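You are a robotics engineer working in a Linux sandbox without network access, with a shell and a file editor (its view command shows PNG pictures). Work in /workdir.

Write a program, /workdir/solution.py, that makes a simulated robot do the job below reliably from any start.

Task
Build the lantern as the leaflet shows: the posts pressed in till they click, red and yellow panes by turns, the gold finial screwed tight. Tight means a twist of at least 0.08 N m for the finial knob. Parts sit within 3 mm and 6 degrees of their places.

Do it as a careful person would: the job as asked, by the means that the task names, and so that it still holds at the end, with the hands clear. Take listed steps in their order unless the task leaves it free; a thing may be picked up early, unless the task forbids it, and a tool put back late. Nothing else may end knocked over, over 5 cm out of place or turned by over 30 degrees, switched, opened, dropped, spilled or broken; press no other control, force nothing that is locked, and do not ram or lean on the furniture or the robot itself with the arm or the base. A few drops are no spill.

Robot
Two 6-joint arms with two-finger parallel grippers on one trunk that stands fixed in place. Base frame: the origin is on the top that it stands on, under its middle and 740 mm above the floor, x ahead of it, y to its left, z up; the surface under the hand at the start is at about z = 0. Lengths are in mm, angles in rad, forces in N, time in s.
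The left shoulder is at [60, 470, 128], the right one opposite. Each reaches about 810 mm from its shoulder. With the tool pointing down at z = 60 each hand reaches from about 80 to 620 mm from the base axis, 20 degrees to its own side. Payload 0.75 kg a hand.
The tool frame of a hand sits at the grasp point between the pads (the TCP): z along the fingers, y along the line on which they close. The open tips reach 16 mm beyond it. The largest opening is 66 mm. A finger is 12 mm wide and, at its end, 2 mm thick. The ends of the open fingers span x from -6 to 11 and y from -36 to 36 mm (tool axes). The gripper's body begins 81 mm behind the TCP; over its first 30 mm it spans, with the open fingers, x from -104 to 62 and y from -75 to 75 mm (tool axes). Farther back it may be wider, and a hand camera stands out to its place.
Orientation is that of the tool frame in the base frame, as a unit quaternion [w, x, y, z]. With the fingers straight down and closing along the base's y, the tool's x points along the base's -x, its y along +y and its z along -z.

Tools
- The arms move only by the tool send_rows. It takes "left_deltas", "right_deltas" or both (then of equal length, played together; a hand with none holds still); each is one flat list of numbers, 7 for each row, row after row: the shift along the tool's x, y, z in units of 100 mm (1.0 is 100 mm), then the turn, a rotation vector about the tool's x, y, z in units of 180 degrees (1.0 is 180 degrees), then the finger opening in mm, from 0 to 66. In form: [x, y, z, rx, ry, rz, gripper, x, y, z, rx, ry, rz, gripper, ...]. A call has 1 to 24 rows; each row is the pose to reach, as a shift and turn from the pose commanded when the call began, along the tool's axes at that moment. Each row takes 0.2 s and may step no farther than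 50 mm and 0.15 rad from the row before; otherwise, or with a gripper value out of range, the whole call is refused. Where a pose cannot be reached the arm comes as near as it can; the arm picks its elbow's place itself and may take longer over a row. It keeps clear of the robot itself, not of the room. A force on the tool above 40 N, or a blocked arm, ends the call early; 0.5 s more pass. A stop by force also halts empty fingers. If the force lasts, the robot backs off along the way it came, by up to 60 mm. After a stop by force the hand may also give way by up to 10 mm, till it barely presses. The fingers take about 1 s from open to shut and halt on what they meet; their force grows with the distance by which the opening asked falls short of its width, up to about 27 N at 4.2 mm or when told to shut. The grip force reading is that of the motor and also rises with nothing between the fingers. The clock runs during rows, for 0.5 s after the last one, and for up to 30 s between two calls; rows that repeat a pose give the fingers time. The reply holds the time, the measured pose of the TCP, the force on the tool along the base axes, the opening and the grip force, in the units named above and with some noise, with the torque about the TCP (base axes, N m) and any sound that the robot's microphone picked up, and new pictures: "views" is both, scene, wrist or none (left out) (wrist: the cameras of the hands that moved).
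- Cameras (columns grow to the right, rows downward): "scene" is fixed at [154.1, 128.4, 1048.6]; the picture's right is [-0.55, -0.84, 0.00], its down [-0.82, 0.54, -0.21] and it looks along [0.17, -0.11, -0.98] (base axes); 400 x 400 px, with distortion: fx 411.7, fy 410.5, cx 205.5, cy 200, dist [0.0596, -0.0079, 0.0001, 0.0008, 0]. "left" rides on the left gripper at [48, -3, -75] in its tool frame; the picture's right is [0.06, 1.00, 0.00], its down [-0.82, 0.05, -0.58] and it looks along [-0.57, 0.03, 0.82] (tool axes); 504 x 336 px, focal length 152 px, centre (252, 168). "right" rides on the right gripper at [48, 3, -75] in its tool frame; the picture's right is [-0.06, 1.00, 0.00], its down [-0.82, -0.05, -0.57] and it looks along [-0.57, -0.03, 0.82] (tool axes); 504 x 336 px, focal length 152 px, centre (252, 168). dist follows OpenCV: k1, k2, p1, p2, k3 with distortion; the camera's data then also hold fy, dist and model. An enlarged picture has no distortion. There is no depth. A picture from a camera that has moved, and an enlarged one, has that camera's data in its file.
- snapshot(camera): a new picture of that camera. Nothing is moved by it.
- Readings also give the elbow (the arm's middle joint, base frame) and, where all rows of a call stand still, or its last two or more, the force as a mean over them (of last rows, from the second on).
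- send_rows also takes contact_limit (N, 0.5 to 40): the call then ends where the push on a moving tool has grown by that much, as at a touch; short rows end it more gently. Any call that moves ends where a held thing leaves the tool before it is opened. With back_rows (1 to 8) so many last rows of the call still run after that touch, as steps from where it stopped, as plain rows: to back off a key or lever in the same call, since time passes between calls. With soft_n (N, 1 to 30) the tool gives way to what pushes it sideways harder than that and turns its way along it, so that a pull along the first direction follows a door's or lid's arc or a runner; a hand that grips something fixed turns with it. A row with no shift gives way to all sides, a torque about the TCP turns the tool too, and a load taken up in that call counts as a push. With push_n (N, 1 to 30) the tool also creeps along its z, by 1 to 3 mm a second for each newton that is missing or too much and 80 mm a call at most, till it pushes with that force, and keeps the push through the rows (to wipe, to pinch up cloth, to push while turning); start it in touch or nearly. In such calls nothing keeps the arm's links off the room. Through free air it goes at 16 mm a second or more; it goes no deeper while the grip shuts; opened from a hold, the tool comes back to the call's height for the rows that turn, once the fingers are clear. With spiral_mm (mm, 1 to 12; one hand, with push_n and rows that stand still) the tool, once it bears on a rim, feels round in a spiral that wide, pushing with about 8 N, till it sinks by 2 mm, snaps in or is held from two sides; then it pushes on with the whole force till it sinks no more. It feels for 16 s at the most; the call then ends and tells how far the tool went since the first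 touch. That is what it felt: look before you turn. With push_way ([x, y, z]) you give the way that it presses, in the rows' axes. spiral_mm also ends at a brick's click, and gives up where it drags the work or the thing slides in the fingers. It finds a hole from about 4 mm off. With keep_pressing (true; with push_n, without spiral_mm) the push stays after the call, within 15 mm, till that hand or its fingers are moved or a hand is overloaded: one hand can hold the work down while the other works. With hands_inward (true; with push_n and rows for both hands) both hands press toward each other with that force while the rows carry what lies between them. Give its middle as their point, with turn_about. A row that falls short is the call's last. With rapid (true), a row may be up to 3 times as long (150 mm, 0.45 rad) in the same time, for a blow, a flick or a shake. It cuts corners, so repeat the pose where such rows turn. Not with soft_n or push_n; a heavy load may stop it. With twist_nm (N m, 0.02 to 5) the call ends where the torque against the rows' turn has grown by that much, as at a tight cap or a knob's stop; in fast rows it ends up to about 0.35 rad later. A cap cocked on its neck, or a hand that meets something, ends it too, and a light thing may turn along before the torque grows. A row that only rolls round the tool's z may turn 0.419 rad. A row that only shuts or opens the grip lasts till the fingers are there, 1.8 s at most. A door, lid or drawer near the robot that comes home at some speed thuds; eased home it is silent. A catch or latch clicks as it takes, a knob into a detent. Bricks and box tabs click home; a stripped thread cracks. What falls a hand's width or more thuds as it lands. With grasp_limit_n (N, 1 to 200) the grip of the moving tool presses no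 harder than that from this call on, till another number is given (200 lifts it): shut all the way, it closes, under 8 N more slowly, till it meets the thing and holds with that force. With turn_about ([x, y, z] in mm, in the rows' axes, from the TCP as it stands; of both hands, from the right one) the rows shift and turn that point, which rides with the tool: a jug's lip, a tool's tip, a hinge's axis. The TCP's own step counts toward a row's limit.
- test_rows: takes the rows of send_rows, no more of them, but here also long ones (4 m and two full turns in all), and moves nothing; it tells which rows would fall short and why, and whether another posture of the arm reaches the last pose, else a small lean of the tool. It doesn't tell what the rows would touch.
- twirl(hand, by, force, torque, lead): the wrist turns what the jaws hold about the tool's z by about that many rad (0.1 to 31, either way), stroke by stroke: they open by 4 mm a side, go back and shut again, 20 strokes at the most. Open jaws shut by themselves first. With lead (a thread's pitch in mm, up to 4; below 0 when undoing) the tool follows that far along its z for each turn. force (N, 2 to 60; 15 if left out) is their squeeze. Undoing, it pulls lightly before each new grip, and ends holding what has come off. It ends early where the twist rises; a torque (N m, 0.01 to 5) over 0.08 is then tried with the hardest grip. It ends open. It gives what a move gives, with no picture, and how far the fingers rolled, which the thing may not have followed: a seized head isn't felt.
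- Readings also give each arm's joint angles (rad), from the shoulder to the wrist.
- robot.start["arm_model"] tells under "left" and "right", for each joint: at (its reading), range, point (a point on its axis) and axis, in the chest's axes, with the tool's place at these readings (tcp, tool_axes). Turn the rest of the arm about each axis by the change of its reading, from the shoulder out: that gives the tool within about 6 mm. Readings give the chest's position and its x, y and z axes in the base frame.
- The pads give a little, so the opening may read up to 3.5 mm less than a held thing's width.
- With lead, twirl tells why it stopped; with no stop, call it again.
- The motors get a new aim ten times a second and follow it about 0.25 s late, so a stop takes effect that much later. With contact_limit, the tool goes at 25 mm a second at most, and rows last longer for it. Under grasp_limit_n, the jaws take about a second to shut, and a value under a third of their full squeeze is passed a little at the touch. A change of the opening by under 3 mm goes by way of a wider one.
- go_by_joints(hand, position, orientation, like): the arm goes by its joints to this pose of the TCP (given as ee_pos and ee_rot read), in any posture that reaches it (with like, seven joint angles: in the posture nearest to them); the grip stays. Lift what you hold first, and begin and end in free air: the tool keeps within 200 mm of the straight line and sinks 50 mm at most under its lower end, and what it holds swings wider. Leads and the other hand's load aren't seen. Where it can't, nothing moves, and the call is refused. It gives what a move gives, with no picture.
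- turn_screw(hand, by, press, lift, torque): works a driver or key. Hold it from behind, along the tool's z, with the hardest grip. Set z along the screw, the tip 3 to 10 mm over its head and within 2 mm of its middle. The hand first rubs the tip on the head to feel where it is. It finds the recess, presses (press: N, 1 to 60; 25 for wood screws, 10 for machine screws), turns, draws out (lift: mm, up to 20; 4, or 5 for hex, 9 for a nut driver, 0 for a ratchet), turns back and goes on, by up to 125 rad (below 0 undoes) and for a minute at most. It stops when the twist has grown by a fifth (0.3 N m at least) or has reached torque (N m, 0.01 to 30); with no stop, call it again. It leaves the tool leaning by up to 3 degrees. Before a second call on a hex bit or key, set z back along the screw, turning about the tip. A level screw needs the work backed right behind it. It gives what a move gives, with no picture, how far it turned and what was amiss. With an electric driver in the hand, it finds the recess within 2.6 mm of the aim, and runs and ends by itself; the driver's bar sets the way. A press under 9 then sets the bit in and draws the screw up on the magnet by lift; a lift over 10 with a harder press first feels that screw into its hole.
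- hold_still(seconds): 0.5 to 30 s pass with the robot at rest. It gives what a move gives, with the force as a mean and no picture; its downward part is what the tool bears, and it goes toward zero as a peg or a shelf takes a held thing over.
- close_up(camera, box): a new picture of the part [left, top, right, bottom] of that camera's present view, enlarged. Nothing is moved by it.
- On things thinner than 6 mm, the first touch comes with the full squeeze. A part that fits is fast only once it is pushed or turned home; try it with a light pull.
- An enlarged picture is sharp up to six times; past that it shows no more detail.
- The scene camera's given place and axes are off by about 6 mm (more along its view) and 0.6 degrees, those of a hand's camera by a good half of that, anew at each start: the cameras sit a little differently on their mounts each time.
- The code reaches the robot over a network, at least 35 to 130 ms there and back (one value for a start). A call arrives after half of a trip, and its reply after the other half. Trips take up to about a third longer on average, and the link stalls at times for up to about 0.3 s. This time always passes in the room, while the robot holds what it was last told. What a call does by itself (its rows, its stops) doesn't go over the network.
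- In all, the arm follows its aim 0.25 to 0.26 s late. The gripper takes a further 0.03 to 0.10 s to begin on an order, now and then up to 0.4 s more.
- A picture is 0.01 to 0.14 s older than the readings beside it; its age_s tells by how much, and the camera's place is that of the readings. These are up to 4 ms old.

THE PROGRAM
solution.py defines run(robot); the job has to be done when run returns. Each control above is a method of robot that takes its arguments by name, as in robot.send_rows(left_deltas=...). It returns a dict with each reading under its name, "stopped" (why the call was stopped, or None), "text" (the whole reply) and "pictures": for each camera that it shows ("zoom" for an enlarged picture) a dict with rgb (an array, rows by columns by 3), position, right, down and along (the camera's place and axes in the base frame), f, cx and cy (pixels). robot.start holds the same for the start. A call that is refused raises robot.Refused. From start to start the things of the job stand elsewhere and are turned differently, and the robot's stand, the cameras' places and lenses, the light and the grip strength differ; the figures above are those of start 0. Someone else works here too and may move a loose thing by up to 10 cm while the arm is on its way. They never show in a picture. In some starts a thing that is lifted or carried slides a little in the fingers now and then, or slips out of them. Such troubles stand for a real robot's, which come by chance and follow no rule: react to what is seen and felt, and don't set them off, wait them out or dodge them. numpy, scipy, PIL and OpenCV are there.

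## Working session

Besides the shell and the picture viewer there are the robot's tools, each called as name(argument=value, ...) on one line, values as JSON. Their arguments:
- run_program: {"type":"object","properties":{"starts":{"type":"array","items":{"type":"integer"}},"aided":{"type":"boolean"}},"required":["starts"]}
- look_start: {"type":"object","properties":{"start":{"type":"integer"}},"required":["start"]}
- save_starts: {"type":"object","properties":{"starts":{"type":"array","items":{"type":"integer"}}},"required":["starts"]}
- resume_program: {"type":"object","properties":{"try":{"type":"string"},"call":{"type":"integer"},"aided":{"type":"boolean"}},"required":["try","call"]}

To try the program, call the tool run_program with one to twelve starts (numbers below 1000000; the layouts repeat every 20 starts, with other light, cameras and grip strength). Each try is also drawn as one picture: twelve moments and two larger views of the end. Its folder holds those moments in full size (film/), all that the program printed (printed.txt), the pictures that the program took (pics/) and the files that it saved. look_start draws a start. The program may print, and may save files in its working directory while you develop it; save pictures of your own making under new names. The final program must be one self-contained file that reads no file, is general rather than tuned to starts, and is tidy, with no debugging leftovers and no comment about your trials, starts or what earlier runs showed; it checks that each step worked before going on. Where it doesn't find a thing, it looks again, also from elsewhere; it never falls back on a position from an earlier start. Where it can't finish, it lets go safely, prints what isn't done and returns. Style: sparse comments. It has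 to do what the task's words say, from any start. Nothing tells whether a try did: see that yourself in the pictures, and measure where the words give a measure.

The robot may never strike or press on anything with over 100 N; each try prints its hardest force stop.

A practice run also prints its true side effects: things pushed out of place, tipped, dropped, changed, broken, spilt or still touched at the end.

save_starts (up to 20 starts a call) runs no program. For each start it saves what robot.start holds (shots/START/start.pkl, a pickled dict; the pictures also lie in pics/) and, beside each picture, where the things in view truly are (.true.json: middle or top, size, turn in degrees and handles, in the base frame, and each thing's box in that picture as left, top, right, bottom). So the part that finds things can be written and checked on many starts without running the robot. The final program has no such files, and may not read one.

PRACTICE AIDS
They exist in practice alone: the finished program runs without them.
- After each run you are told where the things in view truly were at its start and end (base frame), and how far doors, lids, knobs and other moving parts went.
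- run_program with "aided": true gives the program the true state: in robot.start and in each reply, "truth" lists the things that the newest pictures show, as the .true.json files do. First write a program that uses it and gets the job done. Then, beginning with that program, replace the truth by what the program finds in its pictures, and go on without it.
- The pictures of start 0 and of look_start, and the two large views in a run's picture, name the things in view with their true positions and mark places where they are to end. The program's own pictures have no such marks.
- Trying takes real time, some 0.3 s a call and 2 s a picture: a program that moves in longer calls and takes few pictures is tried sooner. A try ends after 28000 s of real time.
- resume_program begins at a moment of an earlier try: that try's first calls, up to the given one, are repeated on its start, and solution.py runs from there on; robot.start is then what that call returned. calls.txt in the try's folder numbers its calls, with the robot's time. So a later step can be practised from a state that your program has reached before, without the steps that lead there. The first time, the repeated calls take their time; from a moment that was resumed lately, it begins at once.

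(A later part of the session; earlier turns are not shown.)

```bash
cd /workdir/runs; cut -c1-210 025_start4/trace.txt | head -330
```

```text
[7 11s]   fit find_fingers slack 4 moved [-3.31  1.79  4.67] [ 0. -0. -0.] share 1.00 good 62 at [-3.31  1.79  4.67]
[10 16s]   fit sight_base slack 7 moved [ 1.28  1.96 -4.68] [-3.22  1.78 -0.29] share 1.00 good 290 at [284.78 -90.54  25.32]
[13 19s]   fit sight_base slack 7 moved [ 0.91  1.41 -4.41] [-3.55  1.27 -0.28] share 1.00 good 348 at [289.19 -91.62  25.59]
[16 24s]   fit sight_base slack 7 moved [ 1.34  0.79 -4.14] [-3.76  1.7  -0.14] share 1.00 good 348 at [286.61 -92.25  25.86]
[19 29s]   fit sight_base slack 7 moved [-4.14 -0.39  7.16] [-2.96  0.99 -1.12] share 0.97 good 338 at [295.82 -96.76  22.02]
[22 34s]   fit sight_base slack 7 moved [ 1.98  4.84 -7.03] [-2.68  1.73  2.46] share 0.58 good 203 at [290.76 -90.55   9.71]
[25 38s]   fit sight_base slack 7 moved [ 1.56 -4.26  6.82] [-2.57  3.2   0.76] share 0.97 good 338 at [282.   -82.47  21.78]
[28 43s]   fit sight_base slack 7 moved [ 0.28  0.7  -4.25] [-2.85  1.29 -0.24] share 0.99 good 345 at [288.55 -87.83  25.75]
[31 47s]   fit sight_base slack 7 moved [ 0.31  0.47 -6.35] [-2.81  1.28 -0.51] share 1.00 good 347 at [290.09 -89.57  23.65]
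[35 55s]   fit sight_base slack 7 moved [-1.22 -1.88  5.86] [-3.2   1.74 -0.47] share 0.97 good 338 at [291.01 -92.15  20.1 ]
[35 55s] right 7 [-0.   -0.26 -0.15  0.36 -3.24 -2.83 -2.23  0.15 -6.32 -0.08  0.42  0.22 -0.   -0.   -0.39] [297.21 -68.66  30.  ] 29.656791176647037
[55 85s]   fit find_fingers slack 4 moved [ 7.21  3.86 -2.85] [-0.  0.  0.] share 0.90 good 56 at [ 7.21  3.86 -2.85]
[58 91s]   fit sight_base slack 7 moved [-0.92 -0.94 -1.97] [ 1.07 -1.95  0.68] share 0.99 good 346 at [291.86 -68.47  28.03]
[61 97s]   fit sight_base slack 7 moved [ 0.44 -0.21 -2.15] [ 1.03 -1.54  0.71] share 1.00 good 347 at [291.72 -67.75  27.85]
[64 101s]   fit sight_base slack 7 moved [-0.58  0.7   0.34] [ 0.74 -1.91  0.48] share 0.97 good 337 at [292.2  -69.84  30.34]
[67 105s]   fit sight_base slack 7 moved [ 0.75 -2.15 -2.63] [ 0.95 -1.33 -0.17] share 0.99 good 343 at [287.52 -69.68  27.37]
[70 109s]   fit sight_base slack 7 moved [-0.12 -3.54 -5.07] [ 1.48 -1.8   0.51] share 1.00 good 345 at [291.16 -66.58  24.93]
[73 114s]   fit sight_base slack 7 moved [-1.28 -1.01 -2.69] [ 0.89 -2.13  0.76] share 1.00 good 347 at [291.5  -68.54  27.31]
[76 118s]   fit sight_base slack 7 moved [-1.28  0.3  -0.34] [ 0.42 -2.15  0.73] share 0.99 good 340 at [291.5  -70.24  29.66]
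[80 126s]   fit sight_base slack 7 moved [-0.64 -0.93 -1.5 ] [ 0.97 -1.99  0.79] share 0.98 good 341 at [292.13 -68.47  28.5 ]
[80 126s] left 8 [-0.57 -0.17 -0.2   2.36  0.23 -1.4  -3.73  3.44  5.8  -0.15 -0.15 -0.19 14.69  3.52 -0.21] [297.21 -68.66  30.  ] 29.656791176647037
[95 147s] find pane 0.41 [ 450.47 -338.03] -11
[95 147s] find post 0.53 [413.07 218.07] -15
[95 147s] find roof 0.84 [ 147.5 -304.5] -16
[95 147s] find frame 0.7 [196.5 175. ] 18
[95 147s] find candle 0.66 [617.5 242.5] 0
[95 147s] find finial 0.8 [466.  96.] 0
[95 147s] checkpoint 0
[95 147s] === install candle 0
[98 158s]   fit sight candle slack 6 moved [ 4.09 -0.44  1.82] [-0.19 -0.48  0.  ] share 0.82 good 77 at [621.59 242.06   1.82]
[100 160s]   fit sight candle slack 2.5 moved [0.02 0.25 0.13] [ 0.02 -0.18  0.  ] share 0.77 good 72 at [621.61 242.31   1.95]
[102 165s] take candle cream left True gap 36.3 lean 21 hold dev [ 0.14 -0.25 -0.45 -0.   -0.16 -0.09]
[104 168s]   fit measure_hold candle slack 3 moved [-0.33  0.21  0.08] [-0.07 -0.41  0.  ] share 0.73 good 51 at [620.78 242.51  35.27]
[108 176s]   fit measure_hold candle slack 3 moved [-0.04  0.09  0.12] [ 0.03 -0.    0.  ] share 0.76 good 53 at [295.61 -68.91  49.75]
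[108 176s]   fit measure_hold candle slack 1 moved [-0.01  0.02  0.01] [ 0.02  0.01 -0.  ] share 0.76 good 53 at [295.64 -68.98  49.63]
[109 176s]   fit sight_lantern slack 2.5 moved [ 0.72  0.04 -0.01] [-0.01  0.01  0.07] share 0.99 good 153 at [297.94 -68.62  29.99]
[109 176s] line_up [297.93 -68.62  17.99] q [ 1.21  0.62  1.12 -0.1   1.05  0.19] gap 36.3
[114 182s]   peck 7.06 off [0.39 0.15]
[115 185s]   press 1 short [ 0.55 -0.83  0.14]  F [0.3, 1.5, 4.0] gap 36.3
[118 189s] LET GO left [297.93 -68.62  17.99]
[118 189s] checkpoint 1
[118 189s] === install post 1
[121 194s]   fit sight post slack 6 moved [-1.34 -0.68  1.33] [-0.07 -0.03 -0.  ] share 0.93 good 78 at [386.61 224.12   7.33]
[123 196s]   fit sight post slack 2.5 moved [-0.17  0.53  0.35] [ 0.04 -0.06  0.  ] share 0.90 good 81 at [386.44 224.65   7.68]
[129 204s] take post brown left True gap 13.8 lean 36 hold dev [-1.3  -1.21  0.25  0.08  0.35 -0.42]
[131 207s]   fit measure_hold post slack 3 moved [ 1.33  0.54 -1.26] [-0.09 -0.25 -0.01] share 0.76 good 71 at [388.18 224.63  38.09]
[135 215s]   fit measure_hold post slack 3 moved [-0.02  0.17 -0.18] [ 0.29  0.06 -0.  ] share 0.63 good 61 at [ 295.67 -137.04   50.45]
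[135 215s]   fit measure_hold post slack 1 moved [-0.02  0.06 -0.03] [ 0.03  0.01 -0.  ] share 0.64 good 61 at [ 295.67 -137.15   50.61]
[136 215s]   fit sight_lantern slack 2.5 moved [-0.26 -0.02  0.02] [-0.   -0.   -0.11] share 1.00 good 24 at [297.68 -68.64  30.02]
[136 215s] TROUBLE the base is not where it was ['install', 'install', 'fit_in', 'new', 'line_up']
[140 219s]   fit measure_hold post slack 3 moved [-0.12  0.08 -0.14] [ 0.2   0.13 -0.  ] share 0.69 good 66 at [ 295.33 -137.79   73.68]
[144 226s]   fit measure_hold post slack 3 moved [ 0.53 -0.09  0.16] [-0.68 -1.44 -0.  ] share 0.76 good 71 at [384.54 224.39  38.05]
[144 226s]   fit measure_hold post slack 1 moved [ 0.03 -0.01  0.01] [-0.   -0.01 -0.  ] share 0.73 good 70 at [384.05 224.46  37.9 ]
[144 226s] line_up [386.44 224.65   7.68] q [ 0.76 -0.18  2.15 -0.28  0.57  0.41] gap 13.8
[147 232s]   peck 3.79 off [-0.24  0.34]
[148 234s]   press 1 short [ 0.07  0.66 -0.6 ]  F [1.4, -0.9, 3.6] gap 13.8
[151 238s] LET GO left [386.44 224.65   7.68]
[154 243s]   fit sight_lantern slack 5 moved [-0.99  0.01 -0.08] [-0.   -0.02 -0.1 ] share 0.99 good 318 at [296.95 -68.61  29.92]
[157 248s]   fit sight post slack 6 moved [-0.35 -0.38 -0.06] [-0.05 -0.11 -0.  ] share 0.88 good 74 at [386.09 224.27   7.62]
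[159 250s]   fit sight post slack 2.5 moved [ 0.03  0.15 -0.21] [-0.08 -0.14 -0.  ] share 0.89 good 82 at [386.12 224.42   7.4 ]
[161 255s] take post brown left True gap 13.5 lean 36 hold dev [-0.28  0.15  0.13  0.08 -0.02  0.01]
[163 257s]   fit measure_hold post slack 3 moved [ 0.92  0.43 -0.86] [ 0.46 -0.26  0.  ] share 0.73 good 70 at [388.18 223.84  39.43]
[167 265s]   fit measure_hold post slack 3 moved [ 0.03  0.18 -0.04] [ 0.2  -0.01 -0.  ] share 0.68 good 64 at [ 295.42 -136.78   50.22]
[167 265s]   fit measure_hold post slack 1 moved [-0.02  0.05 -0.  ] [ 0.02  0.01 -0.  ] share 0.65 good 60 at [ 295.36 -136.91   50.26]
[168 265s]   fit sight_lantern slack 2.5 moved [0.75 0.09 0.06] [ 0.   -0.    0.13] share 1.00 good 68 at [297.69 -68.52  30.06]
[168 265s] line_up [ 297.4  -136.52   19.06] q [ 1.27  0.66  0.91 -0.18  0.95  0.28] gap 13.5
[171 270s]   peck 7.02 off [0.36 0.91]
[172 273s]    <send_rows> snap 
[172 273s]   press 1 short [ 0.98 -0.38 -0.05] snap F [-2.8, 12.6, -0.7] gap 13.5
[175 277s] LET GO left [ 297.4  -136.52   19.06]
[175 277s] checkpoint 2
[175 277s] === install post 2
[178 283s]   fit sight post slack 6 moved [-0.09 -1.05  1.35] [-0.1   0.05  0.  ] share 0.78 good 66 at [374.41 173.52   7.35]
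[180 285s]   fit sight post slack 2.5 moved [ 0.08  0.28 -0.24] [-0.06 -0.16  0.  ] share 0.86 good 80 at [374.48 173.8    7.11]
[182 290s] take post brown left True gap 13.8 lean 36 hold dev [-0.09 -0.7   1.16 -0.09 -0.27  0.17]
[184 292s]   fit measure_hold post slack 3 moved [ 1.14  0.33 -0.69] [ 0.28 -0.26 -0.  ] share 0.76 good 74 at [373.66 173.06  38.63]
[188 300s]   fit measure_hold post slack 3 moved [-0.19  0.09  0.02] [ 0.04  0.08 -0.  ] share 0.72 good 71 at [ 356.92 -102.94   51.91]
[188 300s]   fit measure_hold post slack 1 moved [-0.03  0.04  0.  ] [ 0.02  0.01 -0.  ] share 0.69 good 67 at [ 357.08 -102.99   51.89]
[189 300s]   fit sight_lantern slack 2.5 moved [-0.05  0.3   0.44] [-0.05  0.04 -0.04] share 0.85 good 76 at [297.64 -68.23  30.44]
[189 300s] line_up [ 356.36 -102.53   19.43] q [ 1.14  0.62  0.98 -0.09  0.92  0.12] gap 13.8
[194 307s]   peck 4.69 off [0.8  0.75]
[195 309s]    <send_rows> snap 
[195 309s]   press 1 short [ 0.84 -0.16 -0.54] snap F [-4.1, 8.3, 4.0] gap 13.8
[198 314s] LET GO left [ 356.36 -102.53   19.43]
[198 314s] checkpoint 3
[198 314s] === install post 3
[201 320s]   fit sight post slack 6 moved [-2.49 -0.66  1.02] [-0.07 -0.12 -0.  ] share 0.91 good 102 at [398.93 274.37   7.02]
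[203 322s]   fit sight post slack 2.5 moved [ 0.31 -0.18  0.12] [-0.02 -0.11  0.  ] share 0.90 good 101 at [399.24 274.19   7.14]
[207 328s] take post brown left True gap 13.8 lean 24 hold dev [ 0.38 -0.11 -0.42 -0.35  0.06  0.06]
[209 331s]   fit measure_hold post slack 3 moved [-0.26  0.41 -0.1 ] [ 0.42 -0.3  -0.  ] share 0.82 good 75 at [400.9  274.12  39.87]
[212 337s]   fit measure_hold post slack 3 moved [ 0.01 -0.   -0.09] [ 0.08 -0.02 -0.  ] share 0.68 good 63 at [ 237.37 -102.42   53.27]
[212 337s]   fit measure_hold post slack 1 moved [-0. -0. -0.] [ 0.  0. -0.] share 0.68 good 63 at [ 237.35 -102.42   53.36]
[213 337s]   fit sight_lantern slack 2.5 moved [-0.29 -0.4  -0.09] [-0.11  0.08 -0.13] share 0.89 good 131 at [297.35 -68.62  29.91]
[213 337s] line_up [ 238.21 -102.22   19.05] q [ 1.3   0.59  0.95 -0.02  1.18 -0.  ] gap 13.8
[215 342s]   peck 5.59 off [0.77 0.49]
[216 344s]    <send_rows> snap 
[216 344s]   press 1 short [ 0.96 -0.48 -0.11] snap F [1.8, -6.5, 10.6] gap 13.8
[219 349s] LET GO left [ 238.21 -102.22   19.05]
[219 349s] checkpoint 4
[219 349s] === install post 4
[222 354s]   fit sight post slack 6 moved [-2.43  0.36  1.69] [-0.15 -0.16 -0.  ] share 0.94 good 105 at [449.21 261.93   7.69]
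[224 357s]   fit sight post slack 2.5 moved [-0.05  0.17  0.3 ] [-0.05 -0.06  0.  ] share 0.95 good 106 at [449.16 262.09   7.99]
[228 363s] take post brown left True gap 13.5 lean 18 hold dev [-0.33 -0.55  0.74 -0.11  0.07  0.39]
[230 365s]   fit measure_hold post slack 3 moved [-0.25 -0.31 -0.65] [-0.18  0.13 -0.  ] share 0.88 good 79 at [450.72 261.5   40.12]
[233 372s]   fit measure_hold post slack 3 moved [-0.08  0.09  0.03] [0.03 0.04 0.  ] share 0.82 good 73 at [356.12 -36.2   48.93]
[233 372s]   fit measure_hold post slack 1 moved [-0.03  0.06  0.01] [0.03 0.01 0.  ] share 0.83 good 74 at [356.17 -36.23  48.91]
[234 372s]   fit sight_lantern slack 2.5 moved [-0.16 -0.44  0.35] [-0.06 -0.07  0.1 ] share 0.91 good 160 at [297.2  -69.07  30.35]
[234 372s] line_up [356.28 -35.4   19.38] q [ 1.08  0.62  0.89 -0.05  1.32  0.03] gap 13.8
[238 378s]   peck 4.89 off [-0.2   1.19]
[239 380s]    <send_rows> snap 
[239 380s]   press 1 short [0.75 0.06 0.07] snap F [-4.8, 7.6, 1.0] gap 13.8
[242 384s] LET GO left [356.28 -35.4   19.38]
[242 384s] checkpoint 5
[242 384s] === install post 5
[245 389s]   fit sight post slack 6 moved [-1.05 -0.    1.83] [-0.18 -0.17  0.  ] share 0.94 good 105 at [437.13 211.34   7.83]
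[247 391s]   fit sight post slack 2.5 moved [-0.19  0.07  0.29] [-0.04 -0.06  0.  ] share 0.95 good 106 at [436.94 211.41   8.12]
[249 396s] take post brown left True gap 13.8 lean 12 hold dev [-0.36 -0.12  0.72  0.05 -0.12 -0.25]
[251 398s]   fit measure_hold post slack 3 moved [ 0.53  0.45 -0.6 ] [ 0.24 -0.36  0.  ] share 0.81 good 70 at [437.75 210.79  40.34]
[254 404s]   fit measure_hold post slack 3 moved [-0.22  0.09 -0.01] [ 0.03  0.1  -0.  ] share 0.86 good 75 at [238.3  -35.54  50.97]
[254 404s]   fit measure_hold post slack 1 moved [-0.03  0.07 -0.01] [ 0.03  0.01 -0.  ] share 0.84 good 73 at [238.49 -35.56  50.98]
[255 404s]   fit sight_lantern slack 2.5 moved [-0.14 -0.04 -0.02] [ 0.06  0.02 -0.  ] share 0.85 good 152 at [297.06 -69.1   29.98]
[255 404s] line_up [238.35 -34.77  19.03] q [ 1.26  0.5   1.07 -0.02  1.37 -0.04] gap 13.8
[260 412s]   peck 5.36 off [0.34 0.91]
[261 414s]    <send_rows> snap 
[261 414s]   press 1 short [ 1.28 -0.64  0.54] snap F [-1.8, 7.6, 2.5] gap 13.8
[264 418s] LET GO left [238.35 -34.77  19.03]
[264 418s] checkpoint 6
[264 418s] === install post 6
[267 423s]   fit sight post slack 6 moved [ 0.28 -0.11  1.48] [-0.13 -0.12  0.  ] share 0.92 good 103 at [425.   161.01   7.48]
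[269 425s]   fit sight post slack 2.5 moved [-0.05 -0.17  0.71] [-0.08 -0.08  0.  ] share 0.97 good 109 at [424.95 160.84   8.19]
[271 430s] take post brown left True gap 13.8 lean 12 hold dev [-0.33 -0.49  0.13  0.01  0.05  0.05]
[273 433s]   fit measure_hold post slack 3 moved [ 0.54  0.43 -1.28] [ 0.22 -0.14  0.  ] share 0.79 good 69 at [426.61 160.1   39.55]
[276 438s]   fit measure_hold post slack 3 moved [-0.1   0.21  0.36] [-0.06  0.   -0.  ] share 0.86 good 75 at [297.81  -1.1   50.76]
[276 438s]   fit measure_hold post slack 1 moved [-0.06  0.11  0.03] [ 0.04  0.03 -0.  ] share 0.91 good 79 at [297.86  -1.21  50.43]
[277 438s]   fit sight_lantern slack 2.5 moved [-0.01 -0.04  0.15] [-0.   -0.05  0.08] share 0.88 good 174 at [297.06 -69.15  30.15]
[277 438s] line_up [297.34  -1.15  19.15] q [ 1.15  0.45  1.15 -0.06  1.33  0.11] gap 13.8
[280 444s]   peck 4.52 off [0.13 0.34]
[281 446s]    <send_rows> snap 
[281 446s]   press 1 short [0.74 0.68 0.11] snap F [1.7, -3.6, 10.7] gap 13.8
[284 450s] LET GO left [297.34  -1.15  19.15]
[284 450s] === install pane 7
[289 461s]   fit sight pane slack 6 moved [-1.26  1.4   0.21] [0.23 1.4  0.78] share 0.99 good 113 at [ 413.24 -289.28    5.21]
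[291 464s]   fit sight pane slack 2.5 moved [ 0.76  0.91 -1.54] [ 0.02 -0.04  0.33] share 0.93 good 121 at [ 414.   -288.36    3.68]
[294 469s] take pane red right True gap 3.9 lean 0 hold dev [ 0.23  0.49 -0.14  0.1  -0.28  0.02]
[298 475s]   fit measure_hold pane slack 3 moved [-1.18 -2.03  2.21] [-0.12  0.33 -0.16] share 1.00 good 128 at [ 441.68 -222.3    91.08]
[302 485s]   fit measure_hold pane slack 3 moved [0.03 0.11 0.12] [ 0.1  -0.04 -0.  ] share 0.77 good 99 at [254.65   7.62  50.56]
[302 485s]   fit measure_hold pane slack 1 moved [0.06 0.04 0.01] [ 0.03 -0.04  0.  ] share 0.76 good 97 at [254.68   7.55  50.45]
[303 485s]   fit sight_lantern slack 2.5 moved [-0.39  0.24  0.4 ] [-0.1  -0.11  0.04] share 0.87 good 294 at [296.67 -68.91  30.4 ]
[304 488s] line_up [267.41 -17.83  18.26] q [ 1.14  0.53  1.05 -0.01  1.63  0.66] gap 3.9
[306 492s]   peck 5.44 off [-0.31 -0.82]
[307 494s]   press 1 short [-0.18  0.89 -0.69]  F [1.0, 1.8, 5.1] gap 3.9
[310 498s] LET GO right [267.41 -17.83  18.26]
[310 498s] === install pane 7
[315 509s]   fit sight pane slack 6 moved [ 0.56  0.5  -0.19] [-2.69 -1.71 -0.03] share 0.89 good 82 at [267.95 -17.31  17.81]
[317 511s]   fit sight pane slack 2.5 moved [ 0.26 -1.49  0.07] [-0.68  0.1   0.9 ] share 0.96 good 110 at [268.21 -18.8   17.88]
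[319 516s] take pane red left True gap 3.9 lean 7 hold dev [ 0.42 -0.77 -1.34 -0.07  0.03  0.08]
[324 524s]   fit measure_hold pane slack 3 moved [-0.    0.33 -0.33] [ 0.1  -0.18  0.09] share 0.93 good 89 at [273.11  53.86  89.64]
[329 537s]   fit measure_hold pane slack 3 moved [-0.04  0.16  0.09] [ 0.04  0.05 -0.21] share 0.71 good 67 at [340.37   9.28  48.66]
[329 537s]   fit measure_hold pane slack 1 moved [-0.06  0.04  0.02] [0.02 0.03 0.  ] share 0.69 good 66 at [340.35   9.17  48.59]
[330 537s]   fit sight_lantern slack 2.5 moved [0.43 0.35 0.12] [ 0.04  0.02 -0.05] share 0.85 good 160 at [297.1  -68.55  30.12]
[331 541s] line_up [326.75 -17.66  18.14] q [ 1.13  0.65  0.84 -0.11  1.56 -2.52] gap 3.9
[335 546s]   peck 5.05 off [1.03 1.04]
[336 548s]   press 1 short [ 0.12 -0.57 -0.65]  F [1.7, -2.2, 5.1] gap 3.9
[339 552s] LET GO left [326.75 -17.66  18.14]
[339 552s] checkpoint 8
[339 552s] === install pane 8
[345 565s]   fit sight pane slack 6 moved [-0.48  0.6   0.35] [-0.39 -0.69  3.2 ] share 0.68 good 88 at [ 399.44 -368.74    5.35]
[347 568s]   fit sight pane slack 2.5 moved [1.22 0.32 0.64] [ 0.31 -0.73 -2.5 ] share 0.78 good 101 at [ 400.66 -368.41    5.99]
[349 572s] take pane yellow right True gap 3.9 lean 0 hold dev [ 0.51  0.13 -0.    0.08 -0.14  0.02]
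[353 579s]   fit measure_hold pane slack 3 moved [-1.2  -0.91 -0.01] [-0.3   0.05  0.21] share 0.99 good 125 at [ 318.99 -295.35   91.89]
[357 588s]   fit measure_hold pane slack 3 moved [ 4.51  2.71 -1.91] [ 0.96 -1.43 -0.51] share 0.88 good 112 at [258.27  10.7   48.6 ]
[357 588s]   fit measure_hold pane slack 1 moved [ 0.05  0.05 -0.01] [ 0.01  0.   -0.  ] share 0.61 good 78 at [253.8    8.04  50.51]
[358 588s]   fit sight_lantern slack 2.5 moved [-0.79 -0.85 -0.12] [-0.18  0.    0.03] share 0.85 good 292 at [296.32 -69.4   29.88]
[359 592s] line_up [267.05 -18.33  17.72] q [1.15 0.53 1.02 0.01 1.66 0.67] gap 3.9
[364 598s]   peck 3.54 off [-0.15  0.88]
[365 600s]   press 1 short [ 0.29  1.18 -1.94]  F [6.1, 12.4, 9.3] gap 3.9
[368 605s] LET GO right [267.05 -18.33  17.72]
[368 605s] checkpoint 9
[368 605s] === install pane 9
[371 611s]   fit sight pane slack 6 moved [-0.94  6.72 -0.82] [ 1.56 -0.87  1.2 ] share 1.00 good 114 at [ 456.82 -291.97    4.18]
[373 613s]   fit sight pane slack 2.5 moved [ 1.66 -2.87  0.52] [-1.17 -0.76 -0.31] share 1.00 good 130 at [ 458.48 -294.84    4.7 ]
[375 618s] take pane red right True gap 3.9 lean 7 hold dev [ 0.47 -0.29 -0.08 -0.09 -0.2  -0.07]
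[379 624s]   fit measure_hold pane slack 3 moved [-0.85 -2.79  1.32] [-0.76  0.05 -0.11] share 1.00 good 128 at [ 437.11 -202.29   90.49]
[382 630s]   fit measure_hold pane slack 3 moved [-0.28  0.11 -0.08] [0.05 0.14 0.1 ] share 0.80 good 102 at [206.95 -68.59  49.26]
[382 630s]   fit measure_hold pane slack 1 moved [-0.02  0.05 -0.02] [ 0.03  0.01 -0.  ] share 0.80 good 102 at [207.21 -68.66  49.32]
[383 630s]   fit sight_lantern slack 2.5 moved [-0.33 -0.47  0.22] [-0.01 -0.13  0.76] share 0.80 good 244 at [295.99 -69.87  30.22]
[384 633s] line_up [237.13 -70.45  18.09] q [ 1.18  0.37  1.31 -0.05  1.63 -0.35] gap 3.9
[386 637s]   peck 4.96 off [ 0.02 -1.04]
[387 639s]   press 1 short [ 0.25  0.01 -0.68]  F [1.4, 2.2, 6.5] gap 3.9
[390 643s] LET GO right [237.13 -70.45  18.09]
[390 643s] checkpoint 10
[390 643s] === install pane 10
[393 648s]   fit sight pane slack 6 moved [2.01 0.23 0.97] [-0.99 -1.28  1.98] share 0.77 good 100 at [ 445.19 -377.13    5.97]
[395 650s]   fit sight pane slack 2.5 moved [-0.46  1.58 -2.75] [ 0.12  0.23 -1.08] share 0.62 good 80 at [ 444.74 -375.55    3.21]
[397 655s] take pane yellow right True gap 3.9 lean 7 hold dev [ 0.24 -0.38  0.74  0.03 -0.2  -0.09]
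[401 662s]   fit measure_hold pane slack 3 moved [-0.7  -0.67  2.78] [0.73 0.18 0.31] share 0.99 good 128 at [ 343.29 -275.5    94.45]
[405 670s]   fit measure_hold pane slack 3 moved [ 0.13 -0.01 -4.49] [ 0.23  0.03 -0.61] share 0.94 good 121 at [ 251.98 -148.12   45.52]
[405 670s]   fit measure_hold pane slack 1 moved [ 0.05 -0.01 -0.01] [ 0.   -0.02 -0.  ] share 0.94 good 121 at [ 251.9  -148.11   50.  ]
[406 670s]   fit sight_lantern slack 2.5 moved [0.71 0.35 0.2 ] [-0.   -0.21  0.23] share 0.79 good 178 at [296.7  -69.53  30.2 ]
[407 674s] line_up [ 268.   -120.93   18.1 ] q [0.95 0.19 1.59 0.13 1.44 1.49] gap 3.9
[409 678s]   peck 6.11 off [ 0.06 -0.8 ]
[410 680s]   press 1 short [ 1.29  0.7  -0.45]  F [4.7, 7.4, 8.4] gap 3.9
[413 684s] LET GO right [ 268.   -120.93   18.1 ]
[413 684s] checkpoint 11
[413 684s] === install pane 11
[416 690s]   fit sight pane slack 6 moved [ 0.38 -5.22  0.03] [-3.78 -0.88  1.26] share 0.87 good 99 at [ 501.4  -311.93    5.03]
[418 693s]   fit sight pane slack 2.5 moved [ 0.34  3.07 -0.06] [ 0.43 -0.03 -0.22] share 0.76 good 99 at [ 501.74 -308.86    4.97]
[420 697s] take pane red right True gap 3.9 lean 7 hold dev [-1.94 -0.56  2.47 -0.2   0.46 -0.11]
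[424 704s]   fit measure_hold pane slack 3 moved [-1.38  3.8  -3.9 ] [3.03 0.81 0.12] share 0.84 good 107 at [ 424.67 -137.68   86.5 ]
[428 712s]   fit measure_hold pane slack 3 moved [ 0.12 -0.45  2.1 ] [-0.24  0.13 -0.46] share 0.91 good 117 at [ 342.03 -146.56   51.24]
[428 712s]   fit measure_hold pane slack 1 moved [ 0.08 -0.01  0.  ] [-0.   -0.03  0.  ] share 0.84 good 107 at [ 341.98 -146.12   49.15]
[429 712s]   fit sight_lantern slack 2.5 moved [-0.13  0.44  0.44] [ 0.03  0.03 -0.19] share 0.80 good 182 at [296.57 -69.08  30.44]
[430 715s] line_up [ 326.54 -119.77   18.4 ] q [0.91 0.35 1.33 0.01 1.59 0.42] gap 3.9
[435 721s]   peck 4.57 off [-0.63 -0.66]
[436 723s]   press 1 short [0.05 0.68 0.29]  F [2.2, 1.9, 4.0] gap 3.9
[439 727s] LET GO right [ 326.54 -119.77   18.4 ]
[439 727s] checkpoint 12
[439 727s] === install pane 12
[442 734s]   fit sight pane slack 6 moved [3.32 3.26 0.9 ] [-0.19 -1.75  1.86] share 0.72 good 94 at [ 489.77 -382.12    5.9 ]
[444 736s]   fit sight pane slack 2.5 moved [ 0.22  1.29 -0.17] [ 0.58 -0.16 -1.26] share 0.91 good 118 at [ 489.99 -380.82    5.73]
[446 740s] take pane yellow right True gap 3.9 lean 0 hold dev [-0.2  -0.58 -0.66 -0.04  0.02  0.13]
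[450 747s]   fit measure_hold pane slack 3 moved [-0.11 -2.61  0.54] [-0.79 -0.15 -0.21] share 0.99 good 127 at [ 455.66 -224.57   90.29]
[453 752s]   fit measure_hold pane slack 3 moved [-0.09  0.18 -1.99] [-0.12  0.08 -0.07] share 0.96 good 122 at [385.56 -67.89  50.09]
[453 752s]   fit measure_hold pane slack 1 moved [-0.02 -0.01 -0.02] [ 0.02  0.01 -0.  ] share 0.91 good 117 at [385.63 -68.08  52.06]
[454 752s]   fit sight_lantern slack 2.5 moved [-0.07  0.68  0.73] [-0.02 -0.04  0.18] share 0.74 good 145 at [296.5  -68.41  30.73]
[455 755s] line_up [355.4  -67.61  18.77] q [ 0.94  0.52  1.05  0.    1.62 -0.6 ] gap 3.9
[460 761s]   peck 6.36 off [-1.53 -1.7 ]
[461 763s]   press 1 short [ 1.08 -0.55 -0.89]  F [2.1, 1.9, 7.8] gap 3.9
[464 767s] LET GO right [355.4  -67.61  18.77]
[464 767s] checkpoint 13
[464 767s] === install frame 13
[469 778s]   fit sight_lantern slack 5 moved [-0.57 -1.21 -0.25] [-0.03 -0.06 -0.02] share 0.80 good 245 at [295.93 -69.61  29.75]
[472 783s]   fit sight frame slack 6 moved [ 1.01  0.95 -0.58] [ 0.    0.05 -0.43] share 0.93 good 114 at [197.51 175.95  -0.58]
[474 785s]   fit sight frame slack 2.5 moved [ 0.29 -0.29  0.31] [-0.11 -0.03 -0.03] share 0.94 good 96 at [197.8  175.66  -0.27]
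[478 790s] take frame brown left True gap 32.4 lean 21 hold dev [ 0.61  0.31  1.03 -0.1  -0.05 -0.21]
[480 793s]   fit measure_hold frame slack 3 moved [-0.55 -0.67 -0.18] [ 0.34 -0.24  0.15] share 0.94 good 72 at [196.96 174.05  33.75]
[483 799s]   fit measure_hold frame slack 3 moved [-0.12 -0.02  0.05] [ 0.06 -0.05 -0.02] share 0.92 good 70 at [294.54 -68.95 183.53]
[483 799s]   fit measure_hold frame slack 1 moved [-0.07  0.03  0.05] [ 0.01  0.02 -0.01] share 0.92 good 69 at [294.58 -68.9  183.53]
[483 799s] line_up [295.93 -69.61 152.  ] q [ 1.19  0.49  1.01 -0.26  1.36  0.7 ] gap 32.4
[485 804s]   peck 7.39 off [ 0.01 -0.06]
[486 806s]   press 1 short [ 0.81 -0.05 -0.53]  F [2.1, -6.7, 9.9] gap 32.4
[487 808s]   press 4 short [ 0.73  0.02 -0.65]  F [1.8, -5.9, 10.6] gap 32.4
[488 810s]   press 9 short [ 0.53  0.5  -0.8 ]  F [0.0, 2.2, 9.6] gap 32.4
[489 812s]   press 15 short [ 0.06  1.5  -1.45]  F [1.6, -2.9, 16.6] gap 32.4
[492 816s] LET GO left [295.93 -69.61 152.  ]
[492 816s] checkpoint 14
[492 816s] === install roof 14
[497 825s]   fit sight frame slack 5 moved [-0.53  0.18 -0.05] [-0.15  0.07 -0.08] share 0.97 good 187 at [295.41 -69.44 151.95]
[500 830s]   fit sight roof slack 6 moved [ 1.59  1.47 -0.13] [-0.12 -0.23 -2.96] share 0.94 good 186 at [ 149.09 -303.03   -0.13]
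[502 832s]   fit sight roof slack 2.5 moved [0.11 0.24 0.14] [ 0.09 -0.03 -0.03] share 0.98 good 183 at [ 149.2  -302.79    0.  ]
[504 837s] take roof red right True gap 27.3 lean 0 hold dev [-0.25  0.16 -0.15  0.17 -0.01  0.07]
[506 839s]   fit measure_hold roof slack 3 moved [-0.22  0.96  0.07] [ 0.16 -0.02 -0.05] share 0.86 good 126 at [ 149.76 -302.16   29.46]
[510 847s]   fit measure_hold roof slack 3 moved [-0.01 -0.05  0.02] [0.03 0.04 0.17] share 0.89 good 131 at [295.29 -68.95 184.64]
[510 847s]   fit measure_hold roof slack 1 moved [-0.03 -0.02  0.01] [-0.01  0.02  0.01] share 0.92 good 135 at [295.27 -68.93 184.63]
[510 847s] line_up [295.41 -69.44 157.  ] q [ 1.04  0.43  0.92 -0.01  1.87  0.55] gap 27.3
[512 852s]   peck 7.24 off [1.03 0.48]
[513 854s]   press 1 short [1.39 1.36 0.43]  F [5.5, 7.6, 11.6] gap 27.3
[516 858s] LET GO right [295.41 -69.44 157.  ]
[516 858s] checkpoint 15
[516 858s] === install finial 15
[521 867s]   fit sight roof slack 5 moved [ 2.1  -0.35 -0.42] [-0.01 -0.21  0.43] share 0.82 good 173 at [297.5  -69.78 156.58]
[524 872s]   fit sight finial slack 6 moved [0.3  0.2  0.63] [ 0.08  0.02 -0.  ] share 0.79 good 63 at [466.3   96.2    0.63]
[526 874s]   fit sight finial slack 2.5 moved [0.23 0.07 0.08] [0.08 0.06 0.  ] share 0.73 good 61 at [466.53  96.27   0.7 ]
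[528 879s] take finial yellow left True gap 25.5 lean 35 hold dev [ 0.67 -0.53  1.12  0.04 -0.25 -0.14]
[532 885s]   fit measure_hold finial slack 3 moved [-0.03  0.49 -0.2 ] [ 0.21 -0.01  0.  ] share 0.74 good 43 at [347.9   77.89  89.97]
[535 890s]   fit measure_hold finial slack 3 moved [ 0.84 -0.46 -0.38] [ 1.23  0.54 -0.  ] share 0.54 good 30 at [298.24 -70.93 245.42]
[535 890s]   fit measure_hold finial slack 1 moved [ 0.02 -0.01  0.04] [-0. -0.  0.] share 0.36 good 21 at [297.41 -70.49 245.83]
[536 890s]   fit sight roof slack 2 moved [ 0.28  0.57 -0.02] [-0.15 -0.26 -0.15] share 0.81 good 121 at [297.79 -69.22 156.98]
[536 890s] line_up [297.52 -69.06 216.98] q [ 1.23  0.44  0.92 -0.16  1.19  0.23] gap 25.5
[541 897s]   peck 0.58 off [ 1.54 -1.96]
[546 903s]   peck 4.65 off [ 1.04 -0.4 ]
[547 905s]   press 0.5 short [ 1.66 -1.57  5.08]  F [2.1, -7.5, 11.8] gap 25.5
[550 909s] LET GO left [297.52 -69.06 216.98]
[556 924s]   roll -2.65 False 0.01 q6 -2.601 gap 44.1 z [297.97 -68.2  248.33]
[561 934s]   roll 4.8 False 0.04 q6 2.194 gap 26.1 z [296.14 -69.92 249.3 ]
[563 937s]   roll 0.03 False 0.081 q6 2.225 gap 25.5 z [296.15 -69.74 249.16]
[564 938s]   roll 0.03 False 0.031 q6 2.253 gap 25.5 z [296.2  -69.76 249.16]
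[566 943s]   roll -4.85 False -0.02 q6 -2.594 gap 41.4 z [298.46 -70.8  250.06]
[570 953s]   roll 4.8 False 0.03 q6 2.192 gap 26.1 z [295.74 -68.32 248.89]
[572 955s]   roll 0.03 False 0.09 q6 2.227 gap 25.5 z [295.88 -68.37 248.98]
[573 956s]   roll 0.03 False 0.07 q6 2.253 gap 25.5 z [295.93 -68.39 248.98]
[575 961s]   roll -4.85 False -0.01 q6 -2.59 gap 41.4 z [297.86 -69.38 249.92]
[580 971s]   roll 4.8 False 0.019 q6 2.199 gap 26.1 z [296.54 -68.76 248.71]
[582 974s]   roll 0.03 False 0.059 q6 2.227 gap 25.5 z [296.61 -68.79 248.68]
[583 975s]   roll 0.03 False 0.041 q6 2.255 gap 25.5 z [296.46 -69.   248.7 ]
[585 980s]   roll -4.87 False -0.0 q6 -2.597 gap 41.4 z [298.64 -68.61 249.6 ]
[590 993s]   roll 4.8 False 0.049 q6 2.192 gap 26.1 z [296.15 -68.67 250.73]
[592 995s]   roll 0.03 False 0.069 q6 2.227 gap 25.5 z [296.2  -68.68 250.63]
[593 996s]   roll 0.03 False 0.009 q6 2.255 gap 25.5 z [296.24 -68.49 250.49]
[595 1001s]   roll -4.86 False 0.009 q6 -2.594 gap 41.4 z [297.39 -68.9  252.09]
[602 1012s]   roll 4.8 False 0.05 q6 2.196 gap 26.4 z [295.62 -68.92 250.36]
[604 1014s]   roll 0.03 False 0.02 q6 2.231 gap 25.5 z [295.57 -68.74 250.29]
[605 1016s]   roll 0.03 False 0.07 q6 2.253 gap 25.5 z [295.58 -68.73 250.29]
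[607 1020s]   roll -4.86 False 0.01 q6 -2.594 gap 41.4 z [295.89 -68.39 250.11]
[612 1031s]   roll 4.8 False 0.049 q6 2.194 gap 26.4 z [295.87 -68.92 251.29]
[614 1033s]   roll 0.03 False 0.059 q6 2.224 gap 25.5 z [295.74 -68.63 250.93]
[615 1034s]   roll 0.03 False 0.05 q6 2.26 gap 25.5 z [295.8  -68.71 250.93]
[617 1039s]   roll -4.86 False 0.02 q6 -2.595 gap 41.7 z [299.1  -70.33 251.44]
[621 1049s]   roll 4.8 False 0.011 q6 2.197 gap 26.1 z [295.4  -68.53 249.39]
[623 1052s]   roll 0.03 False 0.009 q6 2.224 gap 25.5 z [295.32 -68.66 249.33]
[624 1053s]   roll 0.03 False -0.001 q6 2.251 gap 25.5 z [295.44 -68.6  249.34]
[626 1057s]   roll -4.86 False 0.02 q6 -2.599 gap 41.4 z [297.84 -68.83 249.56]
[631 1069s]    <send_rows>  stopped in row 18 (right hand): the torque grew by the amount asked; the commanded pose is now the measured one
[631 1069s]   roll 4.8 True -0.001 q6 1.686 gap 26.1 z [297.73 -70.3  250.38]
[633 1071s]   roll 0.03 False 0.07 q6 1.703 gap 25.5 z [297.29 -70.17 250.21]
[634 1072s]   roll 0.03 False 0.18 q6 1.721 gap 25.5 z [297.29 -70.17 250.21]
[635 1073s]   roll 0.01 False 0.189 q6 1.737 gap 25.5 z [297.33 -70.36 250.36]
[636 1075s]   roll 0.01 False 0.18 q6 1.744 gap 25.5 z [297.34 -70.57 250.19]
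[637 1076s]   roll 0.01 False 0.18 q6 1.761 gap 25.5 z [297.35 -70.64 250.19]
[638 1077s]   roll 0.01 False 0.21 q6 1.768 gap 25.5 z [297.35 -70.63 250.19]
[639 1078s]   roll 0.01 False 0.25 q6 1.78 gap 25.5 z [297.4  -70.54 250.36]
[641 1081s]   roll -1.74 False -0.02 q6 0.068 gap 42.6 z [297.94 -70.14 250.06]
[647 1091s] real time 1466 cpu 47
```

View /workdir/runs/025_start4/film.png

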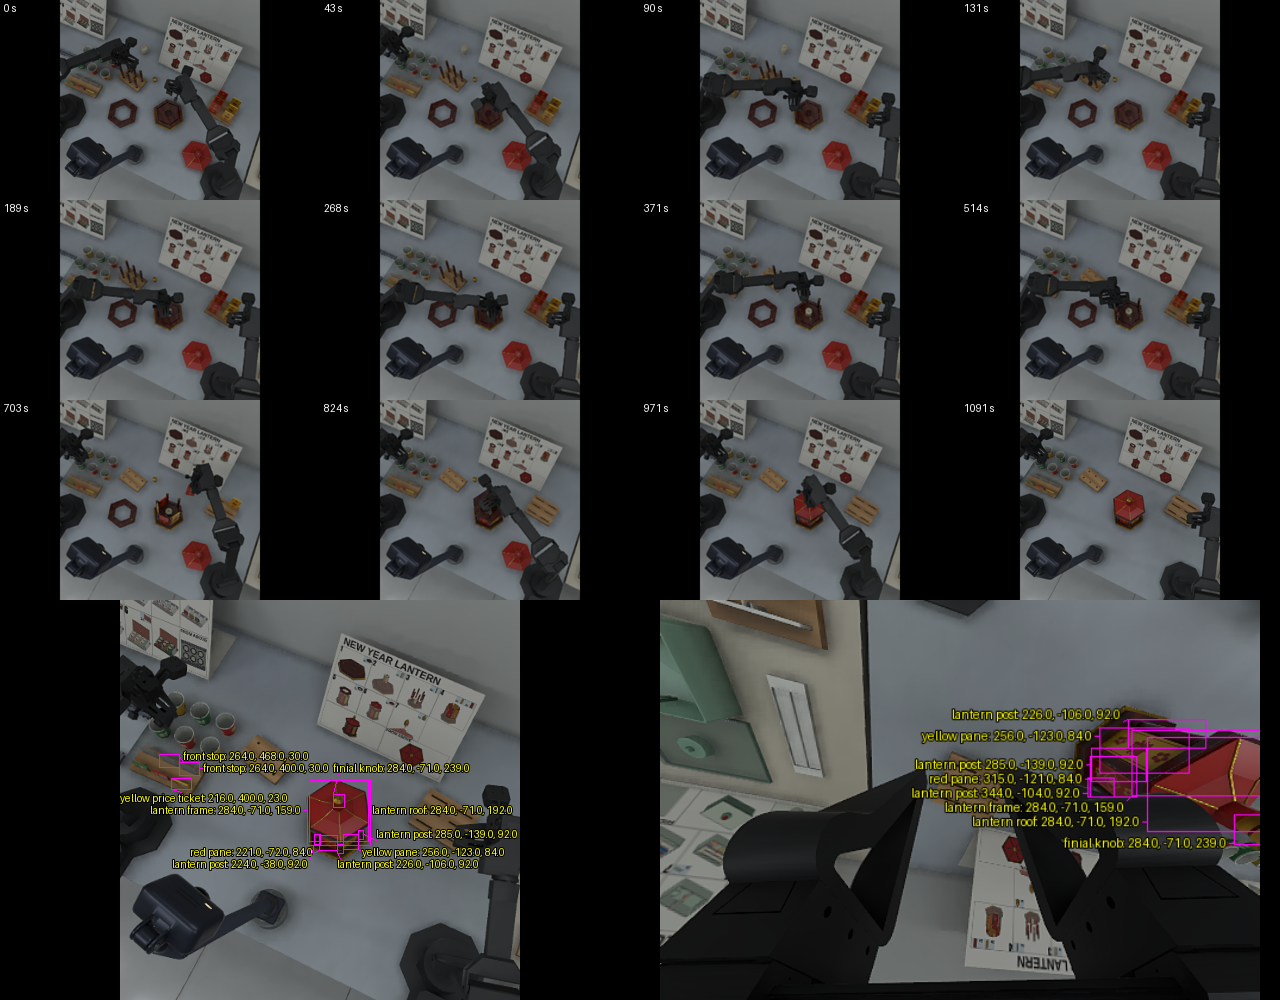

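```bash
cd /workdir/runs; for s in 0 13 14; do echo "######## $s"; grep -n "TROUBLE" 025_start$s/trace.txt | cut -c1-200; done; awk '/install pane 11/,0' 025_start0/trace.txt | cut -c1-170 | head -70
```

```text
######## 0
221:[471 792s] TROUBLE the pane does not go into its place ['build', 'put_panes', 'install', 'install', 'fit_in']
275:[667 1058s] TROUBLE the pane does not go into its place ['put_panes', 'install', 'install', 'recover', 'fit_in']
######## 13
195:[443 714s] TROUBLE the base is not where it was ['install', 'install', 'fit_in', 'new', 'line_up']
249:[599 952s] TROUBLE the pane does not go into its place ['put_panes', 'install', 'install', 'recover', 'fit_in']
######## 14
212:[463 758s] TROUBLE the pane does not reach its place as it is held ['install', 'install', 'fit_in', 'new', 'line_up']
214:[469 765s] TROUBLE the pane does not reach its place as it is held ['install', 'recover', 'fit_in', 'new', 'line_up']
[412 686s] === install pane 11
[416 697s]   fit sight pane slack 6 moved [-3.59 -0.59  0.06] [-0.01  0.83  0.21] share 1.00 good 116 at [ 473.73 -262.87    5.06]
[418 699s]   fit sight pane slack 2.5 moved [0.66 0.09 0.06] [ 0.02 -0.29  0.01] share 0.87 good 101 at [ 474.39 -262.79    5.13]
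[420 704s] take pane red right True gap 4.0 lean 28 hold dev [ 1.51 -1.46  0.35 -0.25 -0.34 -0.21]
[424 710s]   fit measure_hold pane slack 3 moved [0.72 0.65 0.01] [ 0.23 -0.22  0.29] share 0.92 good 92 at [ 405.38 -165.92   90.5 ]
[427 717s]   fit measure_hold pane slack 3 moved [-0.07  0.86  0.01] [0.33 0.   0.17] share 1.00 good 86 at [ 325.69 -147.12   49.69]
[427 717s]   fit measure_hold pane slack 1 moved [-0.02  0.05 -0.01] [ 0.01  0.01 -0.  ] share 0.95 good 94 at [ 325.75 -147.93   49.68]
[428 717s]   fit sight_lantern slack 2.5 moved [ 0.69 -0.64  0.4 ] [-0.02  0.03  0.13] share 0.71 good 129 at [280.51 -71.81  30.4 ]
[429 720s] line_up [ 309.71 -122.95   18.4 ] q [0.86 0.62 0.97 0.2  1.97 0.41] gap 4.0
[433 725s]   peck 3.55 off [-0.34 -1.08]
[434 728s]   press 1 short [ 0.54 -0.34  5.94]  F [3.0, 3.7, 15.9] gap 4.0
[435 730s]   press 3 short [0.69 0.09 5.58]  F [3.6, 3.9, 17.8] gap 4.0
[441 740s]   fit measure_hold pane slack 3 moved [-0.89 -0.13  0.06] [-0.17  0.36  0.29] share 0.94 good 79 at [ 154.06 -153.95   90.28]
[444 745s]   fit measure_hold pane slack 3 moved [ 0.05 -0.06 -0.01] [-0.03 -0.03 -0.01] share 0.99 good 83 at [ 325.49 -147.81   49.39]
[444 745s]   fit measure_hold pane slack 1 moved [ 0. -0. -0.] [-0. -0.  0.] share 0.99 good 83 at [ 325.45 -147.76   49.4 ]
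[445 745s]   fit sight_lantern slack 2.5 moved [0.42 0.31 0.41] [-0.01 -0.01 -0.05] share 0.74 good 131 at [280.93 -71.5   30.41]
[446 748s] line_up [ 310.1  -122.67   18.42] q [0.87 0.61 0.98 0.19 1.96 0.42] gap 4.0
[451 754s]   peck 4.29 off [-0.51 -0.83]
[452 757s]   press 1 short [ 0.39 -0.66  4.95]  F [4.9, 4.1, 14.9] gap 4.0
[453 759s]   press 3 short [ 0.5  -0.47  4.79]  F [1.5, 0.0, 14.8] gap 4.0
[459 770s]   fit measure_hold pane slack 3 moved [-0.41 -0.51  0.09] [-0.27  0.21 -0.04] share 0.89 good 75 at [ 155.61 -153.19   91.58]
[462 774s]   fit measure_hold pane slack 3 moved [ 0.39  0.25 -0.09] [ 0.14 -0.19  0.01] share 0.99 good 83 at [ 327.14 -148.3    49.73]
[462 774s]   fit measure_hold pane slack 1 moved [-0.01 -0.01 -0.02] [ 0.   -0.01  0.  ] share 0.99 good 83 at [ 326.75 -148.56   49.81]
[463 774s]   fit sight_lantern slack 2.5 moved [-0.17 -0.41  0.29] [-0.02  0.05  0.21] share 0.74 good 132 at [280.76 -71.91  30.29]
[464 778s] line_up [ 310.1  -122.97   18.29] q [0.86 0.61 0.98 0.18 1.96 0.42] gap 4.0
[466 782s]   peck 4.48 off [-0.43 -0.33]
[467 784s]   press 1 short [-0.06  0.31  5.05]  F [5.0, 4.0, 15.9] gap 4.0
[468 786s]   press 3 short [-0.04  0.38  4.82]  F [0.2, -0.9, 14.7] gap 4.0
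[471 792s] TROUBLE the pane does not go into its place ['build', 'put_panes', 'install', 'install', 'fit_in']
[477 800s]   fit measure_hold pane slack 3 moved [-0.74  0.02 -4.47] [ 0.33 -0.23  0.42] share 0.74 good 64 at [ 315.37 -289.15   85.62]
[480 806s]   fit measure_hold pane slack 3 moved [-1.11  0.08  4.3 ] [ 0.69  0.67 -0.61] share 0.68 good 69 at [ 472.15 -264.16   39.76]
[480 806s]   fit measure_hold pane slack 1 moved [-0.01  0.09  0.04] [-0.02  0.   -0.  ] share 0.53 good 45 at [ 473.24 -264.16   35.5 ]
[480 806s] line_up [ 474.39 -262.79    5.13] q [0.25 0.28 1.5  0.5  1.27 1.68] gap 4.0
[483 812s]   peck 0.05 off [ 1.04 -0.5 ]
[488 818s]   peck 0.07 off [2.42 0.38]
[493 824s]   peck 0.01 off [0.65 0.14]
[496 828s]   peck 0.07 off [ 0.83 -0.81]
[500 834s]   peck -0.02 off [ 1.17 -0.71]
[502 838s]   peck 0.23 off [ 0.6  -0.27]
[507 844s]   peck 0.36 off [ 1.43 -0.16]
[511 850s]   fit measure_hold pane slack 3 moved [ 0.48 -0.09  0.13] [-0.03 -0.16  0.18] share 1.00 good 91 at [ 447.04 -158.65   91.93]
[514 854s]   fit measure_hold pane slack 3 moved [-0.03  0.13  0.01] [ 0.06 -0.03 -0.2 ] share 0.86 good 32 at [ 472.95 -263.95   36.52]
[514 854s]   fit measure_hold pane slack 1 moved [-0.03 -0.    0.  ] [-0.    0.01  0.  ] share 0.80 good 73 at [ 472.95 -264.09   36.52]
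[514 854s] line_up [ 474.39 -262.79    5.13] q [0.26 0.28 1.51 0.49 1.25 1.67] gap 4.0
[519 861s]   peck 0.0 off [ 0.75 -0.87]
[522 866s]   peck 0.13 off [ 0.85 -1.09]
[526 871s]   peck 0.17 off [ 1.12 -0.98]
[531 877s]   peck 0.16 off [ 0.82 -0.64]
[536 883s]   peck 0.16 off [ 1.2  -0.32]
[541 889s]   peck 0.1 off [ 1.18 -0.41]
[546 896s]   peck 0.21 off [ 0.01 -0.87]
[551 902s]   peck 0.32 off [ 0.21 -0.7 ]
[556 908s]   peck 0.21 off [ 0.41 -0.38]
[560 913s]   peck 0.34 off [ 0.71 -0.88]
[565 919s]   peck 0.34 off [ 0.33 -0.01]
[568 924s]   peck 0.25 off [ 1.14 -0.59]
[573 930s]   peck 0.5 off [ 1.98 -0.69]
[578 936s]   peck 0.51 off [-0.49 -0.79]
[583 942s]   peck 0.49 off [ 1.33 -0.47]
[586 947s]   peck 0.28 off [ 1.13 -0.66]
[591 953s]   peck 0.23 off [0.49 0.43]
[595 959s]   fit measure_hold pane slack 3 moved [ 0.5  -0.9   0.25] [-0.35 -0.25 -0.04] share 0.97 good 88 at [ 448.51 -156.72   88.49]
[598 964s]   fit measure_hold pane slack 3 moved [-0.81  0.76 -0.02] [ 0.35  0.34 -0.27] share 0.83 good 82 at [ 471.53 -261.81   35.85]
[598 964s]   fit measure_hold pane slack 1 moved [-0.03 -0.01 -0.  ] [-0.    0.01  0.  ] share 0.84 good 76 at [ 472.32 -262.57   35.87]
[598 964s] line_up [ 474.39 -262.79    5.13] q [0.25 0.28 1.51 0.5  1.25 1.67] gap 4.0
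[600 968s]   peck 0.16 off [0.67 0.41]
[605 974s]   peck 0.15 off [0.97 0.04]
[610 980s]   peck 0.16 off [ 0.81 -0.14]
[615 986s]   peck 0.13 off [-0.05  0.44]
[620 993s]   peck 0.44 off [0.65 0.29]
```

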